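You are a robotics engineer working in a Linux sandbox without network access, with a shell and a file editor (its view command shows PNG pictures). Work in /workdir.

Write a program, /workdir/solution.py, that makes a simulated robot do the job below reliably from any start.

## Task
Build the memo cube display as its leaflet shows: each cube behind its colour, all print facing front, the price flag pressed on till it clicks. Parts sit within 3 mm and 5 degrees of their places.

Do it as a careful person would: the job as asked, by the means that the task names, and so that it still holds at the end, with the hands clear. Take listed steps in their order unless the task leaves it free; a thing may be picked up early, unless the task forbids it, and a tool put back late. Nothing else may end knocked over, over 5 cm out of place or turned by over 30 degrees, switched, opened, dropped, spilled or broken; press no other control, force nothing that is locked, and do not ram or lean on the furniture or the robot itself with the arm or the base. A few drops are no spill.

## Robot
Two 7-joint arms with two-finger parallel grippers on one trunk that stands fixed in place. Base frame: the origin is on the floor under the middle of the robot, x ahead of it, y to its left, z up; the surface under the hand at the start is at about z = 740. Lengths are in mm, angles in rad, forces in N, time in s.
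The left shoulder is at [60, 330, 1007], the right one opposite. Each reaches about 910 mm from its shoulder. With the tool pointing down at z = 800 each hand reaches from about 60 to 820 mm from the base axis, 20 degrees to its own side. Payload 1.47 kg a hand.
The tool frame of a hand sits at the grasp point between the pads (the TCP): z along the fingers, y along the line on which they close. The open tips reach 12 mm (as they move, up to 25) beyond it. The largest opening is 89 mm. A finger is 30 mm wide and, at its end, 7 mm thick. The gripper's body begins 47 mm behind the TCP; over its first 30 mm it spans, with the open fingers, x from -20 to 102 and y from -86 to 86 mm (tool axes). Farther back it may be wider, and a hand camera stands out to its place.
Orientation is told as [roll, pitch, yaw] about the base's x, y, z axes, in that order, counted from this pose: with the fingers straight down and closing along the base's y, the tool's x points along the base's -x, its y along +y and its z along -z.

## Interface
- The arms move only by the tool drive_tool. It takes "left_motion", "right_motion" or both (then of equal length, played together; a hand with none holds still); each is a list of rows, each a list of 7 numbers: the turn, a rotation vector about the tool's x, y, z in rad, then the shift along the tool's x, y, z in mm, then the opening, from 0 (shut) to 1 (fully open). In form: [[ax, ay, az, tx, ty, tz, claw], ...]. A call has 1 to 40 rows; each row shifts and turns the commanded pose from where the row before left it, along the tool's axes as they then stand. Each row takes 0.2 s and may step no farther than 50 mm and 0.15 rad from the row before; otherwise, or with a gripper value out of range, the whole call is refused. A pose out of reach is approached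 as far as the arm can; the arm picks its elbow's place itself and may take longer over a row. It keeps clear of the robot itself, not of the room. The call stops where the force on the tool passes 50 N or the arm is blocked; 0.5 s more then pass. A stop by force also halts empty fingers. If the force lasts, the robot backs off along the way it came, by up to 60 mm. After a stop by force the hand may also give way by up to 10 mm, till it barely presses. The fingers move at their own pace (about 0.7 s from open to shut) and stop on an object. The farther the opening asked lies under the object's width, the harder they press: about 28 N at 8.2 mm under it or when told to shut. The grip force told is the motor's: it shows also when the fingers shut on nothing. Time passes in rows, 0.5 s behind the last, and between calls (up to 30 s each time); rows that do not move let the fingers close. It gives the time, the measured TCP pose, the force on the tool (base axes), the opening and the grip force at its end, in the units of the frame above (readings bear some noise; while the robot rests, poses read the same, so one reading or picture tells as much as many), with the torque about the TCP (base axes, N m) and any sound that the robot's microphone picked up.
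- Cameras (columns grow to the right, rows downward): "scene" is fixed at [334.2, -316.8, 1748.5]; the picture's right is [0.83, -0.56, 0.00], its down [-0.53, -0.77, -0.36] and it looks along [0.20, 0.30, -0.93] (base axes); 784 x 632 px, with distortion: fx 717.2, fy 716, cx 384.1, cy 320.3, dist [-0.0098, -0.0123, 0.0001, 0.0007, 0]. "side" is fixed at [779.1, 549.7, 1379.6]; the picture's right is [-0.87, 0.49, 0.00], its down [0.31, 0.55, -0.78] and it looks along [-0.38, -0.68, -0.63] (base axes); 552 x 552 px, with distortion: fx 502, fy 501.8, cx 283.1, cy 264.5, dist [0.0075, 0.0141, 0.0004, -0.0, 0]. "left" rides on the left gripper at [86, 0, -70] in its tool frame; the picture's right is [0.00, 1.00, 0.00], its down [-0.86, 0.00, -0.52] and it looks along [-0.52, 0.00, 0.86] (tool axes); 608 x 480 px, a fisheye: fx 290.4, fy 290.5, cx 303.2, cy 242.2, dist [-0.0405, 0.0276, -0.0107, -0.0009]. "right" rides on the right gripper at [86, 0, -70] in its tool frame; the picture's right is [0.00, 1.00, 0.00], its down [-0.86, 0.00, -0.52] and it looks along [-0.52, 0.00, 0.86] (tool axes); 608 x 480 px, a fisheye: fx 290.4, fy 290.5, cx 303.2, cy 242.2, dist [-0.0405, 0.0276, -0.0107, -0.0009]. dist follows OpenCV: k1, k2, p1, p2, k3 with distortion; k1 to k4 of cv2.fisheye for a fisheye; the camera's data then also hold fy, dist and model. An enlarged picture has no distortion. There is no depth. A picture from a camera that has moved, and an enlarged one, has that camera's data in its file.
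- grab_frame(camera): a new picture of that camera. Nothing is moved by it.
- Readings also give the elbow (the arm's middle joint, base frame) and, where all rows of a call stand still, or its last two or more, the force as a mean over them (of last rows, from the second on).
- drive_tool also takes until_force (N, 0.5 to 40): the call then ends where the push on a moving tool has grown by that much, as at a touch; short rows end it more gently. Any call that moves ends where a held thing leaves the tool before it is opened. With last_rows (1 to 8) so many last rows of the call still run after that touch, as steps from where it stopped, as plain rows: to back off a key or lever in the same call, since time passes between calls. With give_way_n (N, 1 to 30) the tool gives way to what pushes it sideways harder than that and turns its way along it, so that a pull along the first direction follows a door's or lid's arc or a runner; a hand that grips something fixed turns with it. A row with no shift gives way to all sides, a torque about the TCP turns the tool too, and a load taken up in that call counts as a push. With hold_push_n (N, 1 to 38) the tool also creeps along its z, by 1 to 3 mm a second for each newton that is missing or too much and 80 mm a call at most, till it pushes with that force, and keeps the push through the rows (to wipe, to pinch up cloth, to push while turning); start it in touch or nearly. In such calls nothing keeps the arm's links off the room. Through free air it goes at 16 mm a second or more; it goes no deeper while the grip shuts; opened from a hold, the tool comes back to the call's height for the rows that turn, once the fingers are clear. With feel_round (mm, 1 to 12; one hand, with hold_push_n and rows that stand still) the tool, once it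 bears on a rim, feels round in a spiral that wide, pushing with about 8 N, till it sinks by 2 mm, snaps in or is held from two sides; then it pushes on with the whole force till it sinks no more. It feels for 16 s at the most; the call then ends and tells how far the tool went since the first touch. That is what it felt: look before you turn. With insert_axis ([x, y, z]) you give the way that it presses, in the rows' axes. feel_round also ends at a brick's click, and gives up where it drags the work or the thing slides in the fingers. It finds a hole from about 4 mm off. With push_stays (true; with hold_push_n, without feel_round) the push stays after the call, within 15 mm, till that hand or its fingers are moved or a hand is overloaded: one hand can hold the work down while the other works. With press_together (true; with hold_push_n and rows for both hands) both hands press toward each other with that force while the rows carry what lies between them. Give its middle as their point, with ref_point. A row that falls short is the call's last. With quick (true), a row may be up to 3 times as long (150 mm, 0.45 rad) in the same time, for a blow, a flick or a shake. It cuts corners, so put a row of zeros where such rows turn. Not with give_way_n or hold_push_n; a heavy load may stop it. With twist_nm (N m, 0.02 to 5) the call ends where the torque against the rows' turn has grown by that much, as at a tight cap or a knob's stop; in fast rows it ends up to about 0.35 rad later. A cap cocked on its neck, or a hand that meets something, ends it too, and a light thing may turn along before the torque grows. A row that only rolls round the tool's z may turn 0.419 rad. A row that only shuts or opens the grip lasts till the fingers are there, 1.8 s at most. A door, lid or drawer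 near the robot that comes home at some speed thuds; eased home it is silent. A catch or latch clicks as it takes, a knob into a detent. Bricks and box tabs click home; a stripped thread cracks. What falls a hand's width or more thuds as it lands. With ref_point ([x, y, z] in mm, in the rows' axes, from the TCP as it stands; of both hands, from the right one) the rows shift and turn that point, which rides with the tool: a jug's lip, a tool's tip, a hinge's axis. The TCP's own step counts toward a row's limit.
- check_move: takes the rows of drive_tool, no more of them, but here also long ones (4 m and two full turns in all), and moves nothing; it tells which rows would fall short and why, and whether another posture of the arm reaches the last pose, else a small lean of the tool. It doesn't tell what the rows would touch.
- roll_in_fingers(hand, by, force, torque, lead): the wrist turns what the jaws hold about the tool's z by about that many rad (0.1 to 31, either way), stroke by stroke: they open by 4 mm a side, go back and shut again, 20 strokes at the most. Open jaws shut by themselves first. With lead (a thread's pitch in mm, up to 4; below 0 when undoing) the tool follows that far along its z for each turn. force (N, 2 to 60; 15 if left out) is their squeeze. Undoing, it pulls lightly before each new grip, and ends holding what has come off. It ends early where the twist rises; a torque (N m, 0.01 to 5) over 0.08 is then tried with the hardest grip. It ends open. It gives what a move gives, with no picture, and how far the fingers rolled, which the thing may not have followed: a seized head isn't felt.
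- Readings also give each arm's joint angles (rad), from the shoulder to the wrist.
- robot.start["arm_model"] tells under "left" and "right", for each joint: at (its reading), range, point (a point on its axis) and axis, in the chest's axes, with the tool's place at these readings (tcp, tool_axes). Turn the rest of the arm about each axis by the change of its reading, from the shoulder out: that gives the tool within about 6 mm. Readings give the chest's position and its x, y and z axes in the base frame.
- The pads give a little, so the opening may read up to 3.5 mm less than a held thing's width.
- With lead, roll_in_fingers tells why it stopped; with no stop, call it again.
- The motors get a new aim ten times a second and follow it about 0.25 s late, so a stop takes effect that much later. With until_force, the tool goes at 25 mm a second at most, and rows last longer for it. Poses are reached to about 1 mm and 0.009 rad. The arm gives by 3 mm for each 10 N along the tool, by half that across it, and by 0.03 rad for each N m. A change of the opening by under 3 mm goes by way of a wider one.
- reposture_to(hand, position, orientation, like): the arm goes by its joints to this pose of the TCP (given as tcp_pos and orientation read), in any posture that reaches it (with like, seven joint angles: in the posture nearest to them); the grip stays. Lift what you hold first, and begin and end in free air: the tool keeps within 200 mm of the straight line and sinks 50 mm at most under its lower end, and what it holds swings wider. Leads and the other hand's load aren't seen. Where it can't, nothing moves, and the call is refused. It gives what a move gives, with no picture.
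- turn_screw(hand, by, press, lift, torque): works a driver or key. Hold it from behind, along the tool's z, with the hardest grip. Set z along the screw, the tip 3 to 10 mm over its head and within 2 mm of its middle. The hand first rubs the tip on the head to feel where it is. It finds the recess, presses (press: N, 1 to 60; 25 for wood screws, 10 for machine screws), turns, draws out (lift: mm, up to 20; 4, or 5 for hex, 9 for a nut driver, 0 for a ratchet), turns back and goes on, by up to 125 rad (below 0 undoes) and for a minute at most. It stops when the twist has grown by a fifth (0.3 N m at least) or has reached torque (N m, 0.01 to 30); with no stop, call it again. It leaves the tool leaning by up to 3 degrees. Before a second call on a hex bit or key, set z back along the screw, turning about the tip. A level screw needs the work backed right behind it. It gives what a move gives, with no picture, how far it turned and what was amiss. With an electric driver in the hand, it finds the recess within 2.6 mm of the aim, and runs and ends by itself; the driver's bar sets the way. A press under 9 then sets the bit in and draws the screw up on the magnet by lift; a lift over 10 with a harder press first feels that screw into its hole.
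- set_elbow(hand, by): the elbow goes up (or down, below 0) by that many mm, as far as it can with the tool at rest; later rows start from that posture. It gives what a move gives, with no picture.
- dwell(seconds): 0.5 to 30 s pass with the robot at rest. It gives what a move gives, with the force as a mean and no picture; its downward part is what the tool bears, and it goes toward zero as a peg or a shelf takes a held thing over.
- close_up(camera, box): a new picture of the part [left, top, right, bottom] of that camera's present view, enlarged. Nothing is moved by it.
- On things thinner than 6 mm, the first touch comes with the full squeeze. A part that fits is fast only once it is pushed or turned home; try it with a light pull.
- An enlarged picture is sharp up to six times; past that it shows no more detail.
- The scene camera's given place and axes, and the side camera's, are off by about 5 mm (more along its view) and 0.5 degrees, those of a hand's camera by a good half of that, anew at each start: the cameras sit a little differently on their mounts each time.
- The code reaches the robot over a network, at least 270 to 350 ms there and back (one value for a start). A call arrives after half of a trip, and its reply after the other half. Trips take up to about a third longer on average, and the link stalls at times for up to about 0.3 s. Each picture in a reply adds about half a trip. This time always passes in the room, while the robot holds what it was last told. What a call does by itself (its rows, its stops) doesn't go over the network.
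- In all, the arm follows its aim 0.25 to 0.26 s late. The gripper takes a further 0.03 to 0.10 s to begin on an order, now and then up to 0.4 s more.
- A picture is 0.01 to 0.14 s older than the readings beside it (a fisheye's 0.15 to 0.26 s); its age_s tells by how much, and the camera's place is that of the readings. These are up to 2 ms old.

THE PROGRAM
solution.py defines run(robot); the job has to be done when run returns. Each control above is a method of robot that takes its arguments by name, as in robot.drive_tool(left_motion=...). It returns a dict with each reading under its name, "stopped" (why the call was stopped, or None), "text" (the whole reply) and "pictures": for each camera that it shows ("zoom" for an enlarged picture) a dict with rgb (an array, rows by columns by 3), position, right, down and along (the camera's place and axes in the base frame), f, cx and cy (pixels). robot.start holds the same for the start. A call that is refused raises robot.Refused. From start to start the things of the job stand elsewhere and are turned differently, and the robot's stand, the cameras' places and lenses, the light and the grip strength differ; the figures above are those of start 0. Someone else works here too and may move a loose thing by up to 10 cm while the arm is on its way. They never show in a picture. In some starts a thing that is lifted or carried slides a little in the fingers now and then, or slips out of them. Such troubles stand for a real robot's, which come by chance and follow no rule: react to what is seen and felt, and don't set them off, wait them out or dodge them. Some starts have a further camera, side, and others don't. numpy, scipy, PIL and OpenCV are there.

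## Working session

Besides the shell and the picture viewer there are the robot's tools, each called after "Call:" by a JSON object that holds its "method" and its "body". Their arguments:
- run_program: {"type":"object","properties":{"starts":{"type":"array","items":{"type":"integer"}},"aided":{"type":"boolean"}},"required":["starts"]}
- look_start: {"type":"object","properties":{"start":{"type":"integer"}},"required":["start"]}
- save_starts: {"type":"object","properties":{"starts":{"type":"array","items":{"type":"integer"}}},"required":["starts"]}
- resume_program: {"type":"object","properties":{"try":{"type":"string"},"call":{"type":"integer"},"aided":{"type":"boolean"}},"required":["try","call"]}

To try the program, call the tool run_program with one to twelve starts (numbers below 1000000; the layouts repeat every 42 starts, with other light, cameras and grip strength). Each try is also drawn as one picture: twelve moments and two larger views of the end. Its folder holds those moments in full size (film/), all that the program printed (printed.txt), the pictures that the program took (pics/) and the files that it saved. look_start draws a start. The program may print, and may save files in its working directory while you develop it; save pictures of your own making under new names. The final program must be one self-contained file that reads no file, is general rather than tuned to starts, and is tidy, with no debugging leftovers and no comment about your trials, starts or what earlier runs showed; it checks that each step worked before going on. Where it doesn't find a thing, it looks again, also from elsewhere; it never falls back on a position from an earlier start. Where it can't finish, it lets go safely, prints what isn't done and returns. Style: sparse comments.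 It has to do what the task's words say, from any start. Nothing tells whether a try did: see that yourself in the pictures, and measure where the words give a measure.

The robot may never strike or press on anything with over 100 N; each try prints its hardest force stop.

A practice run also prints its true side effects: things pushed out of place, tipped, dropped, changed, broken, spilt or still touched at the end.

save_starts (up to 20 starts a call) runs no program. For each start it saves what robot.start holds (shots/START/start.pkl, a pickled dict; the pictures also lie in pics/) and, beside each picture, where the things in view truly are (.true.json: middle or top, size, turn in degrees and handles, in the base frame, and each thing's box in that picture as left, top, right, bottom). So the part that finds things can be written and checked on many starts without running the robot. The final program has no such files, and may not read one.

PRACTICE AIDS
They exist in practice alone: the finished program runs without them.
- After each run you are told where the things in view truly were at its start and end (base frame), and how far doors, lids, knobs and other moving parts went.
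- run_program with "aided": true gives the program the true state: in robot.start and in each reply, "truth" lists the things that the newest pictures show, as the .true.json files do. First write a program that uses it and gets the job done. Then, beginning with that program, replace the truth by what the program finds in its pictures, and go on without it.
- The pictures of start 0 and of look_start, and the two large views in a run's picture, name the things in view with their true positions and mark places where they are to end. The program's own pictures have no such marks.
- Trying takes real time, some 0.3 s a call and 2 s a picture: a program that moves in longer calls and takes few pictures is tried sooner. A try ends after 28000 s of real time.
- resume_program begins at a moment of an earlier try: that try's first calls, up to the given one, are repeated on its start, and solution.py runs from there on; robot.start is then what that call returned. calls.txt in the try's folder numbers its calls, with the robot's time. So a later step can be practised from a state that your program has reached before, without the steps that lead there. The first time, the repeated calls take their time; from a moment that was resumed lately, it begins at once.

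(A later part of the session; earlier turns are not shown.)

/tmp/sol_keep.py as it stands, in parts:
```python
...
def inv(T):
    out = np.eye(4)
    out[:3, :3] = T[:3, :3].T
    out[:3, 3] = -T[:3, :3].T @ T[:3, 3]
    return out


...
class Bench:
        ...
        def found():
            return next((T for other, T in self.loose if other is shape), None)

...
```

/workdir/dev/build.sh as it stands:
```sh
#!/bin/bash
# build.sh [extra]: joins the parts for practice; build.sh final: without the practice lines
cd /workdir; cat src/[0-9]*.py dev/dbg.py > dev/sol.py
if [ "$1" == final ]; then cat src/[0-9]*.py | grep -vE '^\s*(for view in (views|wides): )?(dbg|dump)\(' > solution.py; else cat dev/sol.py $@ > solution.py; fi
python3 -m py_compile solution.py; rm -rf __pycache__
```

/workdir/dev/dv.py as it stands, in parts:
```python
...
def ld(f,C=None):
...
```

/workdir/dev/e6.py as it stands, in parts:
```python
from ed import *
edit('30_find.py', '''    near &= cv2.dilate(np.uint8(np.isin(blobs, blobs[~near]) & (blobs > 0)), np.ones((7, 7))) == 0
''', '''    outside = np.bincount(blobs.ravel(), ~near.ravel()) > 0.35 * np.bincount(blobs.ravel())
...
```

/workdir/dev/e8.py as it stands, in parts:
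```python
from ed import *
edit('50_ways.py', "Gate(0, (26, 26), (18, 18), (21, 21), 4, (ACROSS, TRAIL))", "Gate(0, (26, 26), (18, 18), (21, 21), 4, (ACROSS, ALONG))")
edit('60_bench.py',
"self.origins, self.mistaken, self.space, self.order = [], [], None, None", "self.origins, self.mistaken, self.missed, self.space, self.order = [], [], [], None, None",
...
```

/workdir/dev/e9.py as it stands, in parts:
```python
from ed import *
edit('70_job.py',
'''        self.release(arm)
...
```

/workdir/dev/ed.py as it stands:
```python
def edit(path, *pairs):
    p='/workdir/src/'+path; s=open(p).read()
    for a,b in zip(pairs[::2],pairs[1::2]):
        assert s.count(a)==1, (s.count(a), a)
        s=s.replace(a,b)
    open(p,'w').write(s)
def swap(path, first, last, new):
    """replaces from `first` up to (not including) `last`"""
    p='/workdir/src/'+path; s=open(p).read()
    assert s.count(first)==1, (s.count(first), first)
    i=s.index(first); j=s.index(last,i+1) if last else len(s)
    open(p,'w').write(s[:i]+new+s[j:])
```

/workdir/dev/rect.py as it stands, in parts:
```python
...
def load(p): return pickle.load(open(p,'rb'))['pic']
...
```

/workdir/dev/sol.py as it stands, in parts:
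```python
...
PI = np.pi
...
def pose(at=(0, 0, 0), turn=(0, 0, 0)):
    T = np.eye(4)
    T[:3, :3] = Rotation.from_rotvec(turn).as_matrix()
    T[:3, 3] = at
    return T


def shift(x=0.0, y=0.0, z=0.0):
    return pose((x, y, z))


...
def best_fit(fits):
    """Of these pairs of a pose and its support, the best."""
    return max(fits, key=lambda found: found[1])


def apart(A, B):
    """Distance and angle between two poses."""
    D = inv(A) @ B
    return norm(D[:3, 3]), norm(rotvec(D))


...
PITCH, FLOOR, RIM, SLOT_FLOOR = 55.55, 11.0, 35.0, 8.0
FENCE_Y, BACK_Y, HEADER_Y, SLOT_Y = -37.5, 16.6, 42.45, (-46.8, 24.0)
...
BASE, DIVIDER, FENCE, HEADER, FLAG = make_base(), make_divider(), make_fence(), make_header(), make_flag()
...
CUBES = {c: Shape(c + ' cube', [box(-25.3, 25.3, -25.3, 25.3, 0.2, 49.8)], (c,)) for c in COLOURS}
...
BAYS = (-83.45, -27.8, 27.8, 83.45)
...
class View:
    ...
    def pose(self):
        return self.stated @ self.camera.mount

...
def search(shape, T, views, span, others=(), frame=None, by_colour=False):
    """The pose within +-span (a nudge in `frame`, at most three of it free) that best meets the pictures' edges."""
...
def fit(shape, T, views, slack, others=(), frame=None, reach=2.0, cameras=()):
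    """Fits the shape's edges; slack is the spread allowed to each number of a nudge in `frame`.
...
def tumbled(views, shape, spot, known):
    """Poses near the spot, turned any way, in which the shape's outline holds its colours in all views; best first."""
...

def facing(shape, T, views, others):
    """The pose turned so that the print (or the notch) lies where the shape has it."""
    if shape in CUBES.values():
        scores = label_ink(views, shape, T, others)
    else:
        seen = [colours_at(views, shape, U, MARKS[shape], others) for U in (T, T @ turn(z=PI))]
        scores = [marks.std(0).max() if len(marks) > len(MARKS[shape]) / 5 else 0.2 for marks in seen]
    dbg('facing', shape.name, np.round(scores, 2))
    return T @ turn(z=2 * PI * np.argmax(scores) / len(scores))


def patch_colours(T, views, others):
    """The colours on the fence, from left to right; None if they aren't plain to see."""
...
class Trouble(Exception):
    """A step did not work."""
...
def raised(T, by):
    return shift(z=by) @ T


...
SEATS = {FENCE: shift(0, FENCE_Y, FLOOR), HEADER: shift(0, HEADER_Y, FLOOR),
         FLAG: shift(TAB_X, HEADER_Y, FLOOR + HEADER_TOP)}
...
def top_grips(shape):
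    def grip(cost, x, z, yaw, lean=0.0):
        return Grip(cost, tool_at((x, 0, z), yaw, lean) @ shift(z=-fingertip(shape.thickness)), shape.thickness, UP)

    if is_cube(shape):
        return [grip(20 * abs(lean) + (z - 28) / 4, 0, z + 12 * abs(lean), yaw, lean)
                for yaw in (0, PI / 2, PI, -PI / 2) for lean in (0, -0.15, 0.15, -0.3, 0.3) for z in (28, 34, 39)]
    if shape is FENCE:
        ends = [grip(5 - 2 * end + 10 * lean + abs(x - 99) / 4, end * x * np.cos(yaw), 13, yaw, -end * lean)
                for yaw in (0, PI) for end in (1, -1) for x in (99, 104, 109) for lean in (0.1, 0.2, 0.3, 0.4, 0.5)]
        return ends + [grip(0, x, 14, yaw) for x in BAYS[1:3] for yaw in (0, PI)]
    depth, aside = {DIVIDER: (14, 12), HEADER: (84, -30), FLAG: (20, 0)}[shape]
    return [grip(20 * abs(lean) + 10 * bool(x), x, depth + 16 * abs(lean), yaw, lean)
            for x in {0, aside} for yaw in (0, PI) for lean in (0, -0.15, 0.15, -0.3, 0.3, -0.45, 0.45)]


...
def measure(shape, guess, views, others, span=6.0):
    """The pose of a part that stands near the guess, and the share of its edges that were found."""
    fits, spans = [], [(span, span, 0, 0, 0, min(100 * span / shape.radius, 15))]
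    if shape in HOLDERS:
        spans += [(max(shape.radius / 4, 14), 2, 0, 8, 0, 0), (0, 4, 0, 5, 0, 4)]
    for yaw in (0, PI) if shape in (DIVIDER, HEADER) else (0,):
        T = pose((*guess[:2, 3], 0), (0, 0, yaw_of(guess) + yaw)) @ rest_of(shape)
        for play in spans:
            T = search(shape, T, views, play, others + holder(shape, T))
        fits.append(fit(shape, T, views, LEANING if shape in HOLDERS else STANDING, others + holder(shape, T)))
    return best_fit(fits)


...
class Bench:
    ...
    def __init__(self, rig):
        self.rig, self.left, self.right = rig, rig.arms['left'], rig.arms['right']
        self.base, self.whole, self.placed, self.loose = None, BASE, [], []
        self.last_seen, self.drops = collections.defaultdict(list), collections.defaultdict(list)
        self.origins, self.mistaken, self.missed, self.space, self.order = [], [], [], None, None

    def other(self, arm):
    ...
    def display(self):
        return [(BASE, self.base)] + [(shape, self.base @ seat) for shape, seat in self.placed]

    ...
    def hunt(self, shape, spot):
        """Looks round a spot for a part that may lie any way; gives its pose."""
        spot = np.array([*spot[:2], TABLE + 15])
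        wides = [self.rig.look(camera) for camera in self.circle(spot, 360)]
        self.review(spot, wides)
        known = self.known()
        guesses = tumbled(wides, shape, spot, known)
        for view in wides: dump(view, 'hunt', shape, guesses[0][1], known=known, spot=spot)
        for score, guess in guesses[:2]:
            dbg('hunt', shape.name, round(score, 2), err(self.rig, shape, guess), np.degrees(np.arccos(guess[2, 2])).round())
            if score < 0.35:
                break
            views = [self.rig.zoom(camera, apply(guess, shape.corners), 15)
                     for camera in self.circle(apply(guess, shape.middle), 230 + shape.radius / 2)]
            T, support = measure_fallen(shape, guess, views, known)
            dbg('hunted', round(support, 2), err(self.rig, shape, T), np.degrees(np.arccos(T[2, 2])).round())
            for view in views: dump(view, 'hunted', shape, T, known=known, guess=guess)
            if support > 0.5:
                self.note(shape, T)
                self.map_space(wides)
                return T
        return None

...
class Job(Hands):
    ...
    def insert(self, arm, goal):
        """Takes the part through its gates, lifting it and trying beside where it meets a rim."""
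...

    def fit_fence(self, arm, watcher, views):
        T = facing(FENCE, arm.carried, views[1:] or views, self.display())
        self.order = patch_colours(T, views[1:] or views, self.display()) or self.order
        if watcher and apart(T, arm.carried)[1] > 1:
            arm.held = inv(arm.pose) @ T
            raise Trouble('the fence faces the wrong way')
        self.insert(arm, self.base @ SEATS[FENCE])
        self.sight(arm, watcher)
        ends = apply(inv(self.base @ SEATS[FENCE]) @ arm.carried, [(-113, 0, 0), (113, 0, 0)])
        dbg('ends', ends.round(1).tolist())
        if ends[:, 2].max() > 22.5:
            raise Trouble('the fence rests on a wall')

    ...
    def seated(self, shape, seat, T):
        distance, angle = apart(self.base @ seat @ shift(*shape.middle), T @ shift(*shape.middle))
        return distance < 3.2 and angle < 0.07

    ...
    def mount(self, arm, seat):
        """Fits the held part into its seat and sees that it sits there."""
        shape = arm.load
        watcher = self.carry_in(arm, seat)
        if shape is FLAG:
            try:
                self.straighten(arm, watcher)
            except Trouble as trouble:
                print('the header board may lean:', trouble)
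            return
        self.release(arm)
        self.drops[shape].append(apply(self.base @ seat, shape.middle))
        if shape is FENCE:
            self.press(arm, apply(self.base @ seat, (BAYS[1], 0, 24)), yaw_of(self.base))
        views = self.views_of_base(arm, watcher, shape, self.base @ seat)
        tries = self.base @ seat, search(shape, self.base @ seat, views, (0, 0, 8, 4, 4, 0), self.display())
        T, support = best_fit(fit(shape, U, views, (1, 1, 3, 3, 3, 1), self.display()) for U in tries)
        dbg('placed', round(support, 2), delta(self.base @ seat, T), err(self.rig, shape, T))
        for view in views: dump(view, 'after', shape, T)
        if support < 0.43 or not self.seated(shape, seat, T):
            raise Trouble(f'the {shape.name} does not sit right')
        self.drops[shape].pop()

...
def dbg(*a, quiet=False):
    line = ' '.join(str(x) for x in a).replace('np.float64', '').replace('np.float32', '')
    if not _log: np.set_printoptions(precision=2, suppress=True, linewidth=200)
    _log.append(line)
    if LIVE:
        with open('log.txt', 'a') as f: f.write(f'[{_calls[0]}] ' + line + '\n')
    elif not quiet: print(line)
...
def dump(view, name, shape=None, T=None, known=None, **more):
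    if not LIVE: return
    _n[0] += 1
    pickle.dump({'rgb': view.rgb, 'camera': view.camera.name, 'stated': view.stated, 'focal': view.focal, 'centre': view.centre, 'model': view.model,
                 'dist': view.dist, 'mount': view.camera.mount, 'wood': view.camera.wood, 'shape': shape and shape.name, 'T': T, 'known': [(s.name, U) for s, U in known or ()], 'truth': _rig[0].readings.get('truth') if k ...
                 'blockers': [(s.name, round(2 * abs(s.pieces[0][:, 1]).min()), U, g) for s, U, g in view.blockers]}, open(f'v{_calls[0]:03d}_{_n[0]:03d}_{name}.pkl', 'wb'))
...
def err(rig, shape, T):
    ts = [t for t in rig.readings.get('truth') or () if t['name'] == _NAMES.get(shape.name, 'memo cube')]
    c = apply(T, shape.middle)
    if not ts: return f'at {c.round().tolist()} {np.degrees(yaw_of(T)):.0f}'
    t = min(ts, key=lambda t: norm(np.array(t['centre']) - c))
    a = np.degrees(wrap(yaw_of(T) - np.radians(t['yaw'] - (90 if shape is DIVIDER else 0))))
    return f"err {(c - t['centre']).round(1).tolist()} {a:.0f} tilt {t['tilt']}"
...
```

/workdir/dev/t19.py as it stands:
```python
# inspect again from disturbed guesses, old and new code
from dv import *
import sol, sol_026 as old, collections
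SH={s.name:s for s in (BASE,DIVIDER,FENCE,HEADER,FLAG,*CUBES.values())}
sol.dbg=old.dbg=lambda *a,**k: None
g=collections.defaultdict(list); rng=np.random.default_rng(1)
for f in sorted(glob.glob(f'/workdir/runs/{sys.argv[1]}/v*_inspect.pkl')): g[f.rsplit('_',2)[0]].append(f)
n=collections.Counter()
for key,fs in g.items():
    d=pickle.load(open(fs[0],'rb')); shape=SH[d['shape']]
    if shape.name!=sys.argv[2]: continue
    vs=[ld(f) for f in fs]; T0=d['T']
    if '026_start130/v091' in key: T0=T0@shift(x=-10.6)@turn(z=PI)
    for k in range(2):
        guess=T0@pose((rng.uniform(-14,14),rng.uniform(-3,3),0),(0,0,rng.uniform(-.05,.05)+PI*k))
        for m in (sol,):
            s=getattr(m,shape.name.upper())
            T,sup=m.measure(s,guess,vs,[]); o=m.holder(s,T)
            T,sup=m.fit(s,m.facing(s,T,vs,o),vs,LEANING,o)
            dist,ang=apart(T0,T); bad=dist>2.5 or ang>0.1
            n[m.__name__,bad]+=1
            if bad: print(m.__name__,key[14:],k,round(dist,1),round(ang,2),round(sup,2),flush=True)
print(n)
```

View /workdir/out/a.png

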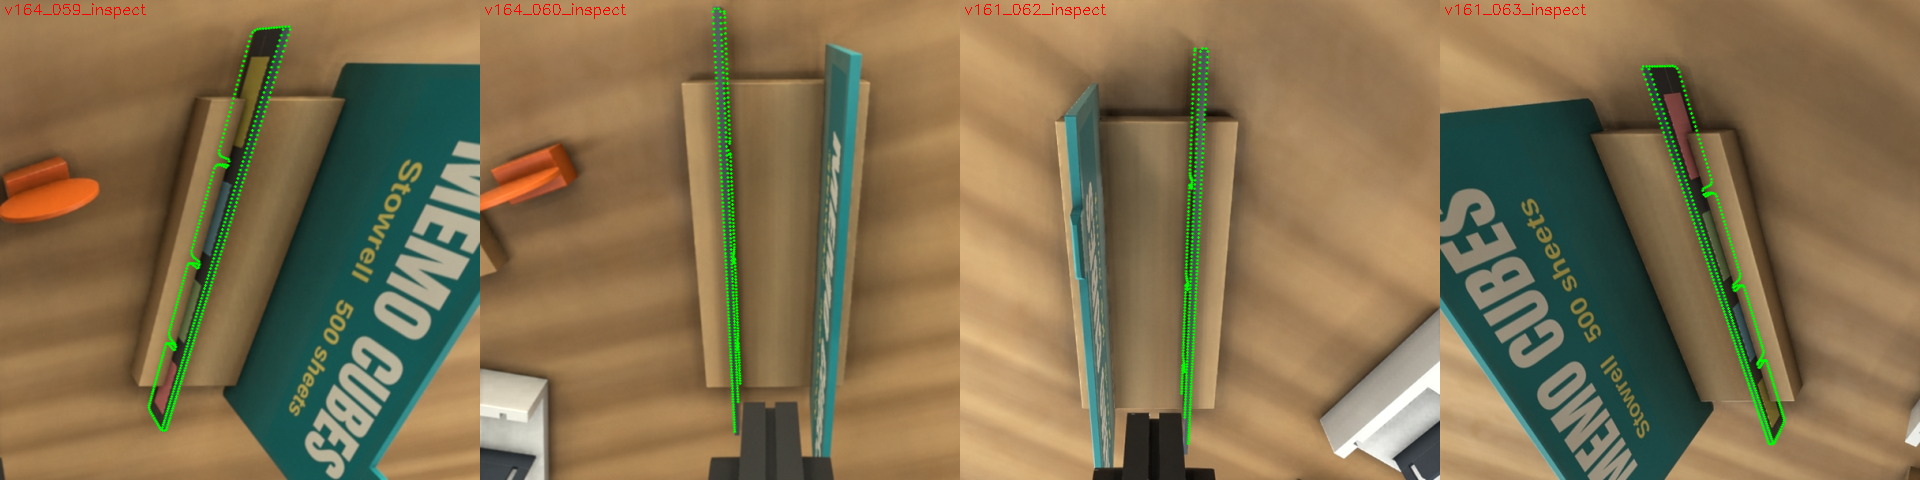

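```bash
cd /workdir/dev && python3 - <<'E'
from ed import *
edit('50_ways.py', "(0, 4, 0, 5, 0, 4)]", "(0, 4, 0, 5, 0, 4), (18, 0, 0, 0, 0, 0)]")
edit('30_find.py', '''def facing(shape, T, views, others):
    """The pose turned so that the print (or the notch) lies where the shape has it."""
''','''def facing(shape, T, views, others, trust=0.0):
    """The pose turned so that the print (or the notch) lies where the shape has it; `trust` speaks for T as it is."""
''',
"""    dbg('facing', shape.name, np.round(scores, 2))
""","""    dbg('facing', shape.name, np.round(scores, 2))
    scores[0] += trust
""")
swap('70_job.py', "    def fit_fence(self, arm, watcher, views):", "        self.insert(arm, self.base @ SEATS[FENCE])",
'''    def confirm_facing(self, arm, views):
        T = facing(arm.load, arm.carried, views, self.display(), 0.13)
        if apart(T, arm.carried)[1] > 1:
            arm.held = inv(arm.pose) @ T
            raise Trouble(f'the {arm.load.name} faces the wrong way')

    def fit_fence(self, arm, watcher, views):
        self.order = patch_colours(arm.carried, views[1:] or views, self.display()) or self.order
''')
edit('70_job.py', """                if shape is FENCE:
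                    self.fit_fence(arm, watcher, views)
""","""                if shape in (DIVIDER, FENCE) and views[1:]:
                    self.confirm_facing(arm, views[1:])
                if shape is FENCE:
                    self.fit_fence(arm, watcher, views)
""",
"""        tries = self.base @ seat, search(shape, self.base @ seat, views, (0, 0, 8, 4, 4, 0), self.display())
        T, support = best_fit(fit(shape, U, views, (1, 1, 3, 3, 3, 1), self.display()) for U in tries)
""",
"""        tries = [search(shape, raised(self.base @ seat, up), views, (0, 0, 8, 4, 8, 0), self.display()) for up in (4, 18)]
        fits = [fit(shape, U, views, (1, 1, 3, 3, 3, 1), self.display()) for U in (self.base @ seat, *tries)]
        T, support = best_fit(fits)
""",
"""        if support < 0.43 or not self.seated(shape, seat, T):
""","""        if support < 0.43 or not self.seated(shape, seat, T):
            self.perched = T
""")
edit('60_bench.py',
"""        self.origins, self.mistaken, self.missed, self.space, self.order = [], [], [], None, None
""","""        self.origins, self.mistaken, self.missed = [], [], []
        self.space, self.order, self.perched = None, None, None
""",
"""        guesses = tumbled(wides, shape, spot, known)
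        for view in wides: dump(view, 'hunt', shape, guesses[0][1], known=known, spot=spot)
        for score, guess in guesses[:2]:
            dbg('hunt', shape.name, round(score, 2), err(self.rig, shape, guess), np.degrees(np.arccos(guess[2, 2])).round())
            if score < 0.35:
                break
""","""        guesses = [guess for score, guess in tumbled(wides, shape, spot, known)[:2] if score > 0.35]
        for view in wides: dump(view, 'hunt', shape, (guesses + [self.base])[0], known=known, spot=spot)
        if self.perched is not None:
            guesses, self.perched = [self.perched, *guesses], None
        for guess in guesses:
            dbg('hunt', shape.name, err(self.rig, shape, guess), np.degrees(np.arccos(guess[2, 2])).round())
""")
E
cd .. && dev/build.sh && cd dev && cat > t20.py <<'E'
# the check after placing, with the wider search
from dv import *
import sol, collections
SH={s.name:s for s in (BASE,DIVIDER,FENCE,HEADER,FLAG,*CUBES.values())}
sol.dbg=lambda *a,**k: None
n=collections.Counter()
for run in sorted(glob.glob(f'/workdir/runs/{sys.argv[1]}')):
    g=collections.defaultdict(list)
    for f in sorted(glob.glob(run+'/v*_after.pkl')): g[f.rsplit('_',2)[0]].append(f)
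    placed=[]
    for key,fs in g.items():
        d=pickle.load(open(fs[0],'rb')); shape=SH[d['shape']]
        if shape is FLAG: continue
        call=int(key.split('/v')[-1])
        bf=[f for f in sorted(glob.glob(run+'/v*_base.pkl')) if call-1<=int(f.split('/v')[-1].split('_')[0])<=call]
        bf=bf[-len(fs)]
        base=pickle.load(open(bf,'rb'))['T']
        L=inv(base)@d['T']
        if shape is DIVIDER: seat=pose((round(L[0,3]/PITCH)*PITCH,np.mean(SLOT_Y),SLOT_FLOOR),(0,0,-PI/2))
        elif shape in SEATS: seat=SEATS[shape]
        else: seat=shift(min(BAYS,key=lambda x:abs(x-L[0,3])),(FENCE_Y+1.5+BACK_Y)/2,FLOOR)
        disp=[(BASE,base)]+[(s,base@U) for s,U in placed]; vs=[ld(f) for f in fs]
        tries=[search(shape,raised(base@seat,up),vs,(0,0,8,4,8,0),disp) for up in (4,18)]
        fits=[fit(shape,U,vs,(1,1,3,3,3,1),disp) for U in (base@seat,*tries)]
        T,s=best_fit(fits); dist,ang=apart(base@seat@shift(*shape.middle),T@shift(*shape.middle))
        far=max([q for U,q in fits if apart(base@seat@shift(*shape.middle),U@shift(*shape.middle))[0]>3.2]+[0])
        if dist>2.5 or ang>0.05 or far>s-0.12: print(key[14:],shape.name,round(dist,1),round(ang,3),np.round([q for _,q in fits],2),flush=True)
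        n[dist>3.2 or ang>0.07]+=1; placed.append((shape,seat))
print(n)
E
(timeout 560 python3 t20.py '02[46]_*' > ../out/t1.txt &  (timeout 280 python3 t19.py '02[046]_*' fence; timeout 280 python3 t20.py '020_*') > ../out/t2.txt; wait); cat ../out/t1.txt ../out/t2.txt
```

```text
024_start78/v217 fence 1.6 0.057 [0.59 0.67 0.38]
026_start116/v335 pink cube 0.9 0.026 [0.76 0.76 0.65]
026_start130/v204 fence 18.3 0.031 [0.39 0.57 0.84]
Counter({np.False_: 209, np.True_: 1})
sol 024_start53/v164 1 11.3 0.06 0.91
sol 024_start80/v161 1 2.6 0.11 0.89
Counter({('sol', np.False_): 70, ('sol', np.True_): 2})
020_start24/v300 green cube 1.2 0.019 [0.78 0.8  0.8 ]
Counter({np.False_: 107})
```

```bash
cd /workdir/dev && python3 - <<'E'
from ed import *
edit('50_ways.py', "(0, 4, 0, 5, 0, 4), (18, 0, 0, 0, 0, 0)]", "(0, 4, 0, 5, 0, 4)]")
edit('70_job.py', """        T, support = best_fit(fits)
""","""        T, support = max(fits, key=lambda found: found[1] + 0.06 * self.seated(shape, seat, found[0]))
""")
E
cd .. && dev/build.sh && rm -rf runs/00* runs/01[0-8]* 2>/dev/null; du -sh runs
```

```text
17G	runs
```

Call:
{"method": "run_program", "body": {"starts": [130,134,135,136,137,138,139,140,141,142,143,144], "aided": true}}

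```text
start 130: the program ran to its end; ended at 904 s after 478 calls; force stops 0; side effects: none; picture: runs/027_start130/film.png
truly, at the start (base frame, mm): display base middle [523.0, 33.0, 757.0], turned 166.0 degrees; divider middle [705.0, 8.0, 762.0], turned -83.0 degrees; divider middle [710.0, -32.0, 762.0], turned -83.0 degrees; divider middle [715.0, -71.0, 762.0], turned -83.0 degrees; front fence middle [667.0, -272.0, 758.0], turned 168.0 degrees; header board middle [658.0, -317.0, 808.0], turned 168.0 degrees; memo cube middle [654.0, 293.0, 765.0], turned 58.0 degrees; memo cube middle [741.0, 140.0, 765.0], turned -60.0 degrees; memo cube middle [492.0, 294.0, 765.0], turned -52.0 degrees; memo cube middle [623.0, 200.0, 765.0], turned -29.0 degrees; price flag middle [636.0, -111.0, 772.0], turned -66.0 degrees; marker cap middle [555.0, 370.0, 756.0], turned -90.0 degrees; nib holder middle [625.0, 370.0, 766.0], turned -90.0 degrees; marker cap middle [555.0, 430.0, 756.0], turned -90.0 degrees; nib holder middle [625.0, 430.0, 766.0], turned -90.0 degrees; ink cartridge middle [715.0, 385.0, 803.0], turned -90.0 degrees
truly, at the end (base frame, mm): display base middle [523.0, 33.0, 757.0], turned 166.0 degrees; divider middle [580.0, 30.0, 764.0], turned 166.0 degrees; divider middle [526.0, 44.0, 764.0], turned 166.0 degrees; divider middle [472.0, 58.0, 764.0], turned 165.0 degrees; front fence middle [533.0, 69.0, 763.0], turned 166.0 degrees; header board middle [512.0, -9.0, 813.0], turned 166.0 degrees; memo cube middle [607.0, 22.0, 776.0], turned 165.0 degrees; memo cube middle [554.0, 35.0, 776.0], turned 165.0 degrees; memo cube middle [498.0, 49.0, 776.0], turned 165.0 degrees; memo cube middle [445.0,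 63.0, 776.0], turned 166.0 degrees; price flag middle [449.0, 8.0, 898.0], turned 166.0 degrees; marker cap middle [555.0, 490.0, 756.0], turned -90.0 degrees; marker cap middle [555.0, 430.0, 756.0], turned -90.0 degrees; marker cap middle [555.0, 370.0, 756.0], turned -90.0 degrees
the left hand met something
the yellow cube did not go in
calls 478 cpu 36 {'set_elbow': (15, 19), 'drive_tool': (306, 589), 'grab_frame': (41, 96), 'close_up': (116, 247)}

start 134: the program ran to its end; ended at 771 s after 409 calls; force stops 0; side effects: none; picture: runs/027_start134/film.png
truly, at the start (base frame, mm): display base middle [530.0, 0.0, 757.0], turned -104.0 degrees; divider middle [679.0, 22.0, 762.0], turned -73.0 degrees; divider middle [690.0, -16.0, 762.0], turned -73.0 degrees; divider middle [702.0, -55.0, 762.0], turned -73.0 degrees; front fence middle [494.0, -279.0, 758.0], turned 147.0 degrees; header board middle [469.0, -317.0, 808.0], turned 147.0 degrees; memo cube middle [632.0, 279.0, 765.0], turned 66.0 degrees; memo cube middle [693.0, 164.0, 765.0], turned -135.0 degrees; memo cube middle [424.0, 279.0, 765.0], turned -158.0 degrees; memo cube middle [547.0, 239.0, 765.0], turned -55.0 degrees; price flag middle [593.0, -170.0, 772.0], turned -108.0 degrees; marker cap middle [505.0, 370.0, 756.0], turned -90.0 degrees; nib holder middle [575.0, 370.0, 766.0], turned -90.0 degrees; board holder middle [481.0, -299.0, 749.0], turned 147.0 degrees; marker cap middle [505.0, 430.0, 756.0], turned -90.0 degrees; ink cartridge middle [665.0, 385.0, 803.0], turned -90.0 degrees
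truly, at the end (base frame, mm): display base middle [530.0, 0.0, 757.0], turned -104.0 degrees; divider middle [505.0, -51.0, 764.0], turned -104.0 degrees; divider middle [532.0, 57.0, 764.0], turned -104.0 degrees; divider middle [519.0, 3.0, 764.0], turned -104.0 degrees; front fence middle [493.0, 10.0, 763.0], turned -104.0 degrees; header board middle [571.0, -10.0, 813.0], turned -104.0 degrees; memo cube middle [541.0, 84.0, 776.0], turned -104.0 degrees; memo cube middle [527.0, 29.0, 776.0], turned -104.0 degrees; memo cube middle [514.0, -24.0, 776.0], turned -104.0 degrees; memo cube middle [501.0, -79.0, 776.0], turned -104.0 degrees; price flag middle [556.0, -74.0, 898.0], turned -104.0 degrees; marker cap middle [505.0, 490.0, 756.0], turned -90.0 degrees; marker cap middle [505.0, 430.0, 756.0], turned -90.0 degrees; marker cap middle [505.0, 370.0, 756.0], turned -90.0 degrees; nib holder middle [575.0, 490.0, 766.0], turned -90.0 degrees; marker block middle [540.0, 650.0, 757.0], turned -90.0 degrees
calls 409 cpu 33 {'drive_tool': (256, 512), 'set_elbow': (11, 16), 'grab_frame': (32, 71), 'close_up': (109, 242), 'reposture_to': (1, 6)}

start 135: the program ran to its end; ended at 755 s after 405 calls; force stops 0; side effects: none; picture: runs/027_start135/film.png
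truly, at the start (base frame, mm): display base middle [560.0, 1.0, 757.0], turned -92.0 degrees; divider middle [722.0, -14.0, 762.0], turned -79.0 degrees; divider middle [729.0, -53.0, 762.0], turned -79.0 degrees; divider middle [737.0, -93.0, 762.0], turned -79.0 degrees; front fence middle [660.0, -265.0, 758.0], turned 178.0 degrees; header board middle [659.0, -311.0, 808.0], turned 178.0 degrees; memo cube middle [688.0, 288.0, 765.0], turned 42.0 degrees; memo cube middle [705.0, 152.0, 765.0], turned -44.0 degrees; memo cube middle [434.0, 167.0, 765.0], turned -69.0 degrees; memo cube middle [610.0, 181.0, 765.0], turned -77.0 degrees; price flag middle [578.0, -203.0, 772.0], turned -54.0 degrees; marker cap middle [555.0, 370.0, 756.0], turned -90.0 degrees; board holder middle [659.0, -289.0, 749.0], turned 178.0 degrees; nib holder middle [625.0, 370.0, 766.0], turned -90.0 degrees; marker cap middle [555.0, 430.0, 756.0], turned -90.0 degrees; divider holder middle [729.0, -53.0, 748.0], turned -79.0 degrees
truly, at the end (base frame, mm): display base middle [560.0, 1.0, 757.0], turned -92.0 degrees; divider middle [547.0, -55.0, 764.0], turned -91.0 degrees; divider middle [550.0, 57.0, 764.0], turned -92.0 degrees; divider middle [549.0, 1.0, 764.0], turned -92.0 degrees; front fence middle [522.0, 2.0, 763.0], turned -92.0 degrees; header board middle [603.0, 0.0, 813.0], turned -92.0 degrees; memo cube middle [553.0, 85.0, 776.0], turned -92.0 degrees; memo cube middle [552.0, 29.0, 776.0], turned -92.0 degrees; memo cube middle [549.0, -27.0, 776.0], turned -92.0 degrees; memo cube middle [549.0, -83.0, 776.0], turned -92.0 degrees; price flag middle [603.0, -65.0, 898.0], turned -92.0 degrees; marker cap middle [555.0, 490.0, 756.0], turned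 -90.0 degrees; marker cap middle [555.0, 430.0, 756.0], turned -90.0 degrees; marker cap middle [555.0, 370.0, 756.0], turned -90.0 degrees
calls 405 cpu 32 {'drive_tool': (252, 519), 'set_elbow': (15, 18), 'grab_frame': (32, 84), 'close_up': (106, 235)}

start 136: the program ran to its end; ended at 1111 s after 562 calls; force stops 0; side effects: none; picture: runs/027_start136/film.png
truly, at the start (base frame, mm): display base middle [405.0, -143.0, 757.0], turned -94.0 degrees; divider middle [673.0, -74.0, 762.0], turned -73.0 degrees; divider middle [685.0, -112.0, 762.0], turned -73.0 degrees; divider middle [697.0, -150.0, 762.0], turned -73.0 degrees; front fence middle [682.0, -380.0, 758.0], turned 155.0 degrees; header board middle [663.0, -421.0, 808.0], turned 155.0 degrees; memo cube middle [618.0, 124.0, 765.0], turned -68.0 degrees; memo cube middle [587.0, -82.0, 765.0], turned -89.0 degrees; memo cube middle [597.0, 35.0, 765.0], turned -68.0 degrees; memo cube middle [514.0, 83.0, 765.0], turned -96.0 degrees; price flag middle [613.0, -239.0, 772.0], turned -118.0 degrees; board holder middle [672.0, -401.0, 749.0], turned 155.0 degrees; marker cap middle [505.0, 220.0, 756.0], turned -90.0 degrees; nib holder middle [575.0, 220.0, 766.0], turned -90.0 degrees; marker cap middle [505.0, 280.0, 756.0], turned -90.0 degrees; ink cartridge middle [665.0, 235.0, 803.0], turned -90.0 degrees
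truly, at the end (base frame, mm): display base middle [405.0, -143.0, 757.0], turned -94.0 degrees; divider middle [398.0, -87.0, 764.0], turned -94.0 degrees; divider middle [394.0, -142.0, 764.0], turned -94.0 degrees; divider middle [390.0, -197.0, 764.0], turned -94.0 degrees; front fence middle [368.0, -140.0, 763.0], turned -94.0 degrees; header board middle [447.0, -146.0, 813.0], turned -94.0 degrees; memo cube middle [402.0, -59.0, 776.0], turned -94.0 degrees; memo cube middle [397.0, -115.0, 776.0], turned -94.0 degrees; memo cube middle [394.0, -169.0, 776.0], turned -94.0 degrees; memo cube middle [390.0, -224.0, 776.0], turned -94.0 degrees; price flag middle [442.0, -211.0, 898.0], turned -94.0 degrees; marker block middle [540.0, 500.0, 757.0], turned -90.0 degrees; marker cap middle [505.0, 340.0, 756.0], turned -90.0 degrees; marker barrel middle [564.0, 665.0, 751.0], turned -90.0 degrees
the divider slipped out of the fingers
the divider slipped out of the fingers
the divider slipped out of the fingers
calls 562 cpu 55 {'drive_tool': (339, 674), 'set_elbow': (28, 35), 'grab_frame': (52, 105), 'close_up': (142, 275), 'reposture_to': (1, 3)}

start 137: the program ran to its end; ended at 962 s after 519 calls; force stops 0; side effects: none; picture: runs/027_start137/film.png
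truly, at the start (base frame, mm): display base middle [439.0, -108.0, 757.0], turned -28.0 degrees; divider middle [626.0, -123.0, 762.0], turned -88.0 degrees; divider middle [627.0, -163.0, 762.0], turned -88.0 degrees; divider middle [628.0, -203.0, 762.0], turned -88.0 degrees; front fence middle [574.0, -353.0, 758.0], turned 165.0 degrees; header board middle [562.0, -397.0, 808.0], turned 165.0 degrees; memo cube middle [619.0, 188.0, 765.0], turned -88.0 degrees; memo cube middle [635.0, 54.0, 765.0], turned -60.0 degrees; memo cube middle [418.0, 188.0, 765.0], turned 127.0 degrees; memo cube middle [447.0, 83.0, 765.0], turned 15.0 degrees; price flag middle [641.0, -271.0, 772.0], turned -88.0 degrees; divider holder middle [627.0, -163.0, 748.0], turned -88.0 degrees; board holder middle [568.0, -376.0, 749.0], turned 165.0 degrees; marker cap middle [505.0, 270.0, 756.0], turned -90.0 degrees; nib holder middle [575.0, 270.0, 766.0], turned -90.0 degrees; marker cap middle [505.0, 330.0, 756.0], turned -90.0 degrees
truly, at the end (base frame, mm): display base middle [434.0, -105.0, 757.0], turned -27.0 degrees; divider middle [428.0, -116.0, 764.0], turned -27.0 degrees; divider middle [379.0, -90.0, 764.0], turned -27.0 degrees; divider middle [478.0, -141.0, 764.0], turned -27.0 degrees; front fence middle [416.0, -139.0, 763.0], turned -27.0 degrees; header board middle [453.0, -68.0, 813.0], turned -27.0 degrees; memo cube middle [355.0, -76.0, 776.0], turned -27.0 degrees; memo cube middle [404.0, -102.0, 776.0], turned -27.0 degrees; memo cube middle [453.0, -127.0, 776.0], turned -27.0 degrees; memo cube middle [504.0, -153.0, 776.0], turned -27.0 degrees; price flag middle [511.0, -97.0, 898.0], turned -28.0 degrees; marker block middle [540.0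, 550.0, 757.0], turned -90.0 degrees; marker cap middle [505.0, 390.0, 756.0], turned -90.0 degrees; marker cap middle [505.0, 330.0, 756.0], turned -90.0 degrees; nib holder middle [575.0, 390.0, 766.0], turned -90.0 degrees; board holder middle [568.0, -376.0, 749.0], turned 165.0 degrees
the divider slipped out of the fingers
the pink cube slipped out of the fingers
the pink cube did not go in
calls 519 cpu 44 {'drive_tool': (334, 628), 'set_elbow': (21, 31), 'grab_frame': (40, 98), 'close_up': (124, 252)}

start 138: the program ran to its end; ended at 730 s after 411 calls; force stops 0; side effects: none; picture: runs/027_start138/film.png
truly, at the start (base frame, mm): display base middle [468.0, -19.0, 757.0], turned -32.0 degrees; divider middle [678.0, 22.0, 762.0], turned -102.0 degrees; divider middle [670.0, -17.0, 762.0], turned -102.0 degrees; divider middle [662.0, -56.0, 762.0], turned -102.0 degrees; front fence middle [546.0, -253.0, 758.0], turned -178.0 degrees; header board middle [548.0, -298.0, 808.0], turned -178.0 degrees; memo cube middle [630.0, 265.0, 765.0], turned -94.0 degrees; memo cube middle [604.0, 146.0, 765.0], turned -103.0 degrees; memo cube middle [404.0, 176.0, 765.0], turned -76.0 degrees; memo cube middle [505.0, 139.0, 765.0], turned -122.0 degrees; price flag middle [640.0, -164.0, 772.0], turned -72.0 degrees; marker cap middle [505.0, 370.0, 756.0], turned -90.0 degrees; board holder middle [547.0, -277.0, 749.0], turned -178.0 degrees; nib holder middle [575.0, 370.0, 766.0], turned -90.0 degrees; marker cap middle [505.0, 430.0, 756.0], turned -90.0 degrees; ink cartridge middle [665.0, 385.0, 803.0], turned -90.0 degrees
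truly, at the end (base frame, mm): display base middle [468.0, -19.0, 757.0], turned -32.0 degrees; divider middle [509.0, -57.0, 764.0], turned -32.0 degrees; divider middle [415.0, 1.0, 764.0], turned -32.0 degrees; divider middle [463.0, -28.0, 764.0], turned -32.0 degrees; front fence middle [448.0, -51.0, 763.0], turned -32.0 degrees; header board middle [490.0, 17.0, 813.0], turned -32.0 degrees; memo cube middle [393.0, 17.0, 776.0], turned -32.0 degrees; memo cube middle [440.0, -13.0, 776.0], turned -32.0 degrees; memo cube middle [487.0, -42.0, 776.0], turned -32.0 degrees; memo cube middle [534.0, -71.0, 776.0], turned -32.0 degrees; price flag middle [545.0, -17.0, 898.0], turned -32.0 degrees; marker cap middle [505.0, 490.0, 756.0], turned -90.0 degrees; marker cap middle [505.0, 430.0, 756.0], turned -90.0 degrees; marker cap middle [505.0, 370.0, 756.0], turned -90.0 degrees; nib holder middle [575.0, 490.0, 766.0], turned -90.0 degrees; marker block middle [540.0, 650.0, 757.0], turned -90.0 degrees
calls 411 cpu 34 {'drive_tool': (254, 527), 'set_elbow': (16, 22), 'grab_frame': (32, 88), 'close_up': (108, 233), 'reposture_to': (1, 4)}

start 139: the program ran to its end; ended at 877 s after 478 calls; force stops 0; side effects: none; picture: runs/027_start139/film.png
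truly, at the start (base frame, mm): display base middle [445.0, -91.0, 757.0], turned 19.0 degrees; divider middle [666.0, -79.0, 762.0], turned -88.0 degrees; divider middle [667.0, -119.0, 762.0], turned -88.0 degrees; divider middle [669.0, -159.0, 762.0], turned -88.0 degrees; front fence middle [739.0, -314.0, 758.0], turned 178.0 degrees; header board middle [737.0, -359.0, 808.0], turned 178.0 degrees; memo cube middle [754.0, 162.0, 765.0], turned -112.0 degrees; memo cube middle [660.0, 113.0, 765.0], turned 61.0 degrees; memo cube middle [482.0, 184.0, 765.0], turned -75.0 degrees; memo cube middle [552.0, 101.0, 765.0], turned -66.0 degrees; price flag middle [546.0, -241.0, 772.0], turned 23.0 degrees; marker cap middle [555.0, 320.0, 756.0], turned -90.0 degrees; divider holder middle [667.0, -119.0, 748.0], turned -88.0 degrees
truly, at the end (base frame, mm): display base middle [445.0, -91.0, 757.0], turned 19.0 degrees; divider middle [449.0, -102.0, 764.0], turned 19.0 degrees; divider middle [396.0, -120.0, 764.0], turned 18.0 degrees; divider middle [502.0, -84.0, 764.0], turned 19.0 degrees; front fence middle [458.0, -127.0, 763.0], turned 19.0 degrees; header board middle [432.0, -51.0, 813.0], turned 19.0 degrees; memo cube middle [370.0, -127.0, 776.0], turned 18.0 degrees; memo cube middle [422.0, -110.0, 776.0], turned 18.0 degrees; memo cube middle [475.0, -92.0, 776.0], turned 19.0 degrees; memo cube middle [528.0, -75.0, 776.0], turned 19.0 degrees; price flag middle [494.0, -30.0, 898.0], turned 19.0 degrees; marker cap middle [555.0, 440.0, 756.0], turned -90.0 degrees; marker cap middle [555.0, 380.0, 756.0], turned -90.0 degrees; marker block middle [590.0, 600.0, 757.0], turned -90.0 degrees
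the yellow cube slipped out of the fingers
the blue cube slipped out of the fingers
calls 478 cpu 41 {'drive_tool': (299, 573), 'set_elbow': (20, 23), 'grab_frame': (42, 106), 'close_up': (116, 228), 'reposture_to': (1, 5)}

start 140: the program ran to its end; ended at 829 s after 433 calls; force stops 0; side effects: none; picture: runs/027_start140/film.png
truly, at the start (base frame, mm): display base middle [459.0, -53.0, 757.0], turned 26.0 degrees; divider middle [699.0, -83.0, 762.0], turned -106.0 degrees; divider middle [688.0, -121.0, 762.0], turned -106.0 degrees; divider middle [677.0, -160.0, 762.0], turned -106.0 degrees; front fence middle [747.0, -264.0, 758.0], turned 165.0 degrees; header board middle [736.0, -308.0, 808.0], turned 165.0 degrees; memo cube middle [735.0, 154.0, 765.0], turned 88.0 degrees; memo cube middle [639.0, 38.0, 765.0], turned -85.0 degrees; memo cube middle [469.0, 156.0, 765.0], turned 71.0 degrees; memo cube middle [553.0, 94.0, 765.0], turned -109.0 degrees; price flag middle [591.0, -273.0, 772.0], turned -56.0 degrees; marker cap middle [555.0, 320.0, 756.0], turned -90.0 degrees; nib holder middle [625.0, 320.0, 766.0], turned -90.0 degrees; marker cap middle [555.0, 380.0, 756.0], turned -90.0 degrees; ink cartridge middle [715.0, 335.0, 803.0], turned -90.0 degrees; nib holder middle [625.0, 380.0, 766.0], turned -90.0 degrees
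truly, at the end (base frame, mm): display base middle [459.0, -53.0, 757.0], turned 26.0 degrees; divider middle [514.0, -39.0, 764.0], turned 26.0 degrees; divider middle [415.0, -87.0, 764.0], turned 26.0 degrees; divider middle [465.0, -63.0, 764.0], turned 26.0 degrees; front fence middle [476.0, -87.0, 763.0], turned 26.0 degrees; header board middle [441.0, -15.0, 813.0], turned 26.0 degrees; memo cube middle [389.0, -97.0, 776.0], turned 26.0 degrees; memo cube middle [438.0, -73.0, 776.0], turned 26.0 degrees; memo cube middle [488.0, -49.0, 776.0], turned 26.0 degrees; memo cube middle [538.0, -26.0, 776.0], turned 26.0 degrees; price flag middle [500.0, 14.0, 898.0], turned 26.0 degrees; marker cap middle [555.0, 440.0, 756.0], turned -90.0 degrees; marker cap middle [555.0, 380.0, 756.0], turned -90.0 degrees; marker block middle [590.0, 600.0, 757.0], turned -90.0 degrees
calls 433 cpu 33 {'drive_tool': (265, 552), 'set_elbow': (20, 25), 'grab_frame': (37, 80), 'close_up': (111, 230)}

start 141: the program ran to its end; ended at 734 s after 413 calls; force stops 0; side effects: none; picture: runs/027_start141/film.png
truly, at the start (base frame, mm): display base middle [429.0, -129.0, 757.0], turned -92.0 degrees; divider middle [694.0, 38.0, 762.0], turned -129.0 degrees; divider middle [669.0, 7.0, 762.0], turned -129.0 degrees; divider middle [643.0, -24.0, 762.0], turned -129.0 degrees; front fence middle [621.0, -294.0, 758.0], turned 163.0 degrees; header board middle [608.0, -337.0, 808.0], turned 163.0 degrees; memo cube middle [739.0, 213.0, 765.0], turned -155.0 degrees; memo cube middle [642.0, 119.0, 765.0], turned -91.0 degrees; memo cube middle [483.0, 314.0, 765.0], turned -68.0 degrees; memo cube middle [474.0, 93.0, 765.0], turned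 99.0 degrees; price flag middle [592.0, -134.0, 772.0], turned -49.0 degrees; marker cap middle [555.0, 370.0, 756.0], turned -90.0 degrees; nib holder middle [625.0, 370.0, 766.0], turned -90.0 degrees; marker cap middle [555.0, 430.0, 756.0], turned -90.0 degrees; nib holder middle [625.0, 430.0, 766.0], turned -90.0 degrees; divider holder middle [668.0, 8.0, 748.0], turned -129.0 degrees
truly, at the end (base frame, mm): display base middle [430.0, -129.0, 757.0], turned -92.0 degrees; divider middle [418.0, -128.0, 764.0], turned -92.0 degrees; divider middle [420.0, -73.0, 764.0], turned -92.0 degrees; divider middle [416.0, -184.0, 764.0], turned -92.0 degrees; front fence middle [392.0, -127.0, 763.0], turned -92.0 degrees; header board middle [472.0, -130.0, 813.0], turned -92.0 degrees; memo cube middle [423.0, -46.0, 776.0], turned -92.0 degrees; memo cube middle [421.0, -101.0, 776.0], turned -92.0 degrees; memo cube middle [419.0, -156.0, 776.0], turned -92.0 degrees; memo cube middle [417.0, -212.0, 776.0], turned -92.0 degrees; price flag middle [471.0, -195.0, 898.0], turned -93.0 degrees; marker cap middle [555.0, 490.0, 756.0], turned -90.0 degrees; marker cap middle [555.0, 430.0, 756.0], turned -90.0 degrees; marker cap middle [555.0, 370.0, 756.0], turned -90.0 degrees
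calls 413 cpu 34 {'drive_tool': (252, 499), 'set_elbow': (20, 25), 'grab_frame': (32, 80), 'close_up': (108, 229), 'reposture_to': (1, 2)}

start 142: the program ran to its end; ended at 905 s after 502 calls; force stops 0; side effects: none; picture: runs/027_start142/film.png
truly, at the start (base frame, mm): display base middle [452.0, -69.0, 757.0], turned 166.0 degrees; divider middle [690.0, -118.0, 762.0], turned -115.0 degrees; divider middle [672.0, -154.0, 762.0], turned -115.0 degrees; divider middle [655.0, -190.0, 762.0], turned -115.0 degrees; front fence middle [565.0, -334.0, 758.0], turned -180.0 degrees; header board middle [565.0, -380.0, 808.0], turned -180.0 degrees; memo cube middle [703.0, 61.0, 765.0], turned -125.0 degrees; memo cube middle [579.0, 97.0, 765.0], turned -108.0 degrees; memo cube middle [457.0, 203.0, 765.0], turned -116.0 degrees; memo cube middle [497.0, 79.0, 765.0], turned -112.0 degrees; price flag middle [535.0, -260.0, 772.0], turned -100.0 degrees; board holder middle [565.0, -358.0, 749.0], turned -180.0 degrees; marker cap middle [505.0, 270.0, 756.0], turned -90.0 degrees; nib holder middle [575.0, 270.0, 766.0], turned -90.0 degrees; ink cartridge middle [665.0, 285.0, 803.0], turned -90.0 degrees; marker cap middle [505.0, 330.0, 756.0], turned -90.0 degrees
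truly, at the end (base frame, mm): display base middle [451.0, -70.0, 757.0], turned 165.0 degrees; divider middle [508.0, -73.0, 764.0], turned 165.0 degrees; divider middle [400.0, -45.0, 764.0], turned 165.0 degrees; divider middle [454.0, -59.0, 764.0], turned 165.0 degrees; front fence middle [461.0, -34.0, 763.0], turned 165.0 degrees; header board middle [441.0, -111.0, 813.0], turned 165.0 degrees; memo cube middle [534.0, -81.0, 776.0], turned 166.0 degrees; memo cube middle [482.0, -68.0, 776.0], turned 165.0 degrees; memo cube middle [427.0, -54.0, 776.0], turned 165.0 degrees; memo cube middle [373.0, -41.0, 776.0], turned 166.0 degrees; price flag middle [378.0, -95.0, 898.0], turned 166.0 degrees; marker block middle [540.0, 550.0, 757.0], turned -90.0 degrees; marker cap middle [505.0, 390.0, 756.0], turned -90.0 degrees; marker cap middle [505.0, 330.0, 756.0], turned -90.0 degrees; nib holder middle [575.0, 390.0, 766.0], turned -90.0 degrees
the divider did not go in
the blue cube has moved
calls 502 cpu 37 {'drive_tool': (318, 585), 'set_elbow': (23, 30), 'grab_frame': (41, 95), 'close_up': (118, 235), 'reposture_to': (2, 9)}

start 143: the program ran to its end; ended at 736 s after 419 calls; force stops 0; side effects: none; picture: runs/027_start143/film.png
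truly, at the start (base frame, mm): display base middle [498.0, -86.0, 757.0], turned -100.0 degrees; divider middle [650.0, -105.0, 762.0], turned -76.0 degrees; divider middle [660.0, -144.0, 762.0], turned -76.0 degrees; divider middle [669.0, -183.0, 762.0], turned -76.0 degrees; front fence middle [689.0, -349.0, 758.0], turned -179.0 degrees; header board middle [690.0, -395.0, 808.0], turned -179.0 degrees; memo cube middle [689.0, 205.0, 765.0], turned -104.0 degrees; memo cube middle [634.0, 92.0, 765.0], turned -65.0 degrees; memo cube middle [498.0, 178.0, 765.0], turned -63.0 degrees; memo cube middle [526.0, 87.0, 765.0], turned -82.0 degrees; price flag middle [567.0, -269.0, 772.0], turned -36.0 degrees; marker cap middle [505.0, 270.0, 756.0], turned -90.0 degrees; nib holder middle [575.0, 270.0, 766.0], turned -90.0 degrees; marker cap middle [505.0, 330.0, 756.0], turned -90.0 degrees; ink cartridge middle [665.0, 285.0, 803.0], turned -90.0 degrees; nib holder middle [575.0, 330.0, 766.0], turned -90.0 degrees
truly, at the end (base frame, mm): display base middle [498.0, -86.0, 757.0], turned -100.0 degrees; divider middle [487.0, -84.0, 764.0], turned -100.0 degrees; divider middle [497.0, -29.0, 764.0], turned -100.0 degrees; divider middle [477.0, -138.0, 764.0], turned -100.0 degrees; front fence middle [461.0, -79.0, 763.0], turned -100.0 degrees; header board middle [540.0, -93.0, 813.0], turned -100.0 degrees; memo cube middle [504.0, -2.0, 776.0], turned -100.0 degrees; memo cube middle [494.0, -57.0, 776.0], turned -100.0 degrees; memo cube middle [484.0, -111.0, 776.0], turned -100.0 degrees; memo cube middle [475.0, -166.0, 776.0], turned -100.0 degrees; price flag middle [528.0, -157.0, 898.0], turned -100.0 degrees; marker cap middle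 [505.0, 390.0, 756.0], turned -90.0 degrees; marker block middle [540.0, 550.0, 757.0], turned -90.0 degrees; marker cap middle [505.0, 330.0, 756.0], turned -90.0 degrees; nib holder middle [575.0, 390.0, 766.0], turned -90.0 degrees
the yellow cube has moved
calls 419 cpu 34 {'drive_tool': (261, 511), 'set_elbow': (11, 14), 'grab_frame': (36, 89), 'close_up': (111, 242)}

start 144: the program ran to its end; ended at 752 s after 415 calls; force stops 0; side effects: none; picture: runs/027_start144/film.png
truly, at the start (base frame, mm): display base middle [369.0, -135.0, 757.0], turned -64.0 degrees; divider middle [668.0, -169.0, 762.0], turned -90.0 degrees; divider middle [668.0, -209.0, 762.0], turned -90.0 degrees; divider middle [668.0, -249.0, 762.0], turned -90.0 degrees; front fence middle [572.0, -327.0, 758.0], turned -170.0 degrees; header board middle [580.0, -372.0, 808.0], turned -170.0 degrees; memo cube middle [587.0, 121.0, 765.0], turned -77.0 degrees; memo cube middle [539.0, -93.0, 765.0], turned -109.0 degrees; memo cube middle [382.0, 77.0, 765.0], turned -94.0 degrees; memo cube middle [596.0, -7.0, 765.0], turned -160.0 degrees; price flag middle [613.0, -97.0, 772.0], turned -37.0 degrees; board holder middle [576.0, -351.0, 749.0], turned -170.0 degrees; marker cap middle [505.0, 220.0, 756.0], turned -90.0 degrees; nib holder middle [575.0, 220.0, 766.0], turned -90.0 degrees; marker cap middle [505.0, 280.0, 756.0], turned -90.0 degrees; divider holder middle [668.0, -209.0, 748.0], turned -90.0 degrees
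truly, at the end (base frame, mm): display base middle [369.0, -135.0, 757.0], turned -64.0 degrees; divider middle [359.0, -140.0, 764.0], turned -64.0 degrees; divider middle [335.0, -90.0, 764.0], turned -64.0 degrees; divider middle [383.0, -190.0, 764.0], turned -64.0 degrees; front fence middle [335.0, -151.0, 763.0], turned -64.0 degrees; header board middle [407.0, -117.0, 813.0], turned -64.0 degrees; memo cube middle [325.0, -65.0, 776.0], turned -64.0 degrees; memo cube middle [349.0, -114.0, 776.0], turned -64.0 degrees; memo cube middle [373.0, -164.0, 776.0], turned -64.0 degrees; memo cube middle [397.0, -214.0, 776.0], turned -64.0 degrees; price flag middle [435.0, -175.0, 898.0], turned -65.0 degrees; marker block middle [540.0, 500.0, 757.0], turned -90.0 degrees; marker cap middle [505.0, 340.0, 756.0], turned -90.0 degrees; marker barrel middle [564.0, 665.0, 751.0], turned -90.0 degrees
calls 415 cpu 36 {'drive_tool': (248, 476), 'set_elbow': (24, 37), 'grab_frame': (32, 78), 'close_up': (109, 239), 'reposture_to': (2, 7)}
```

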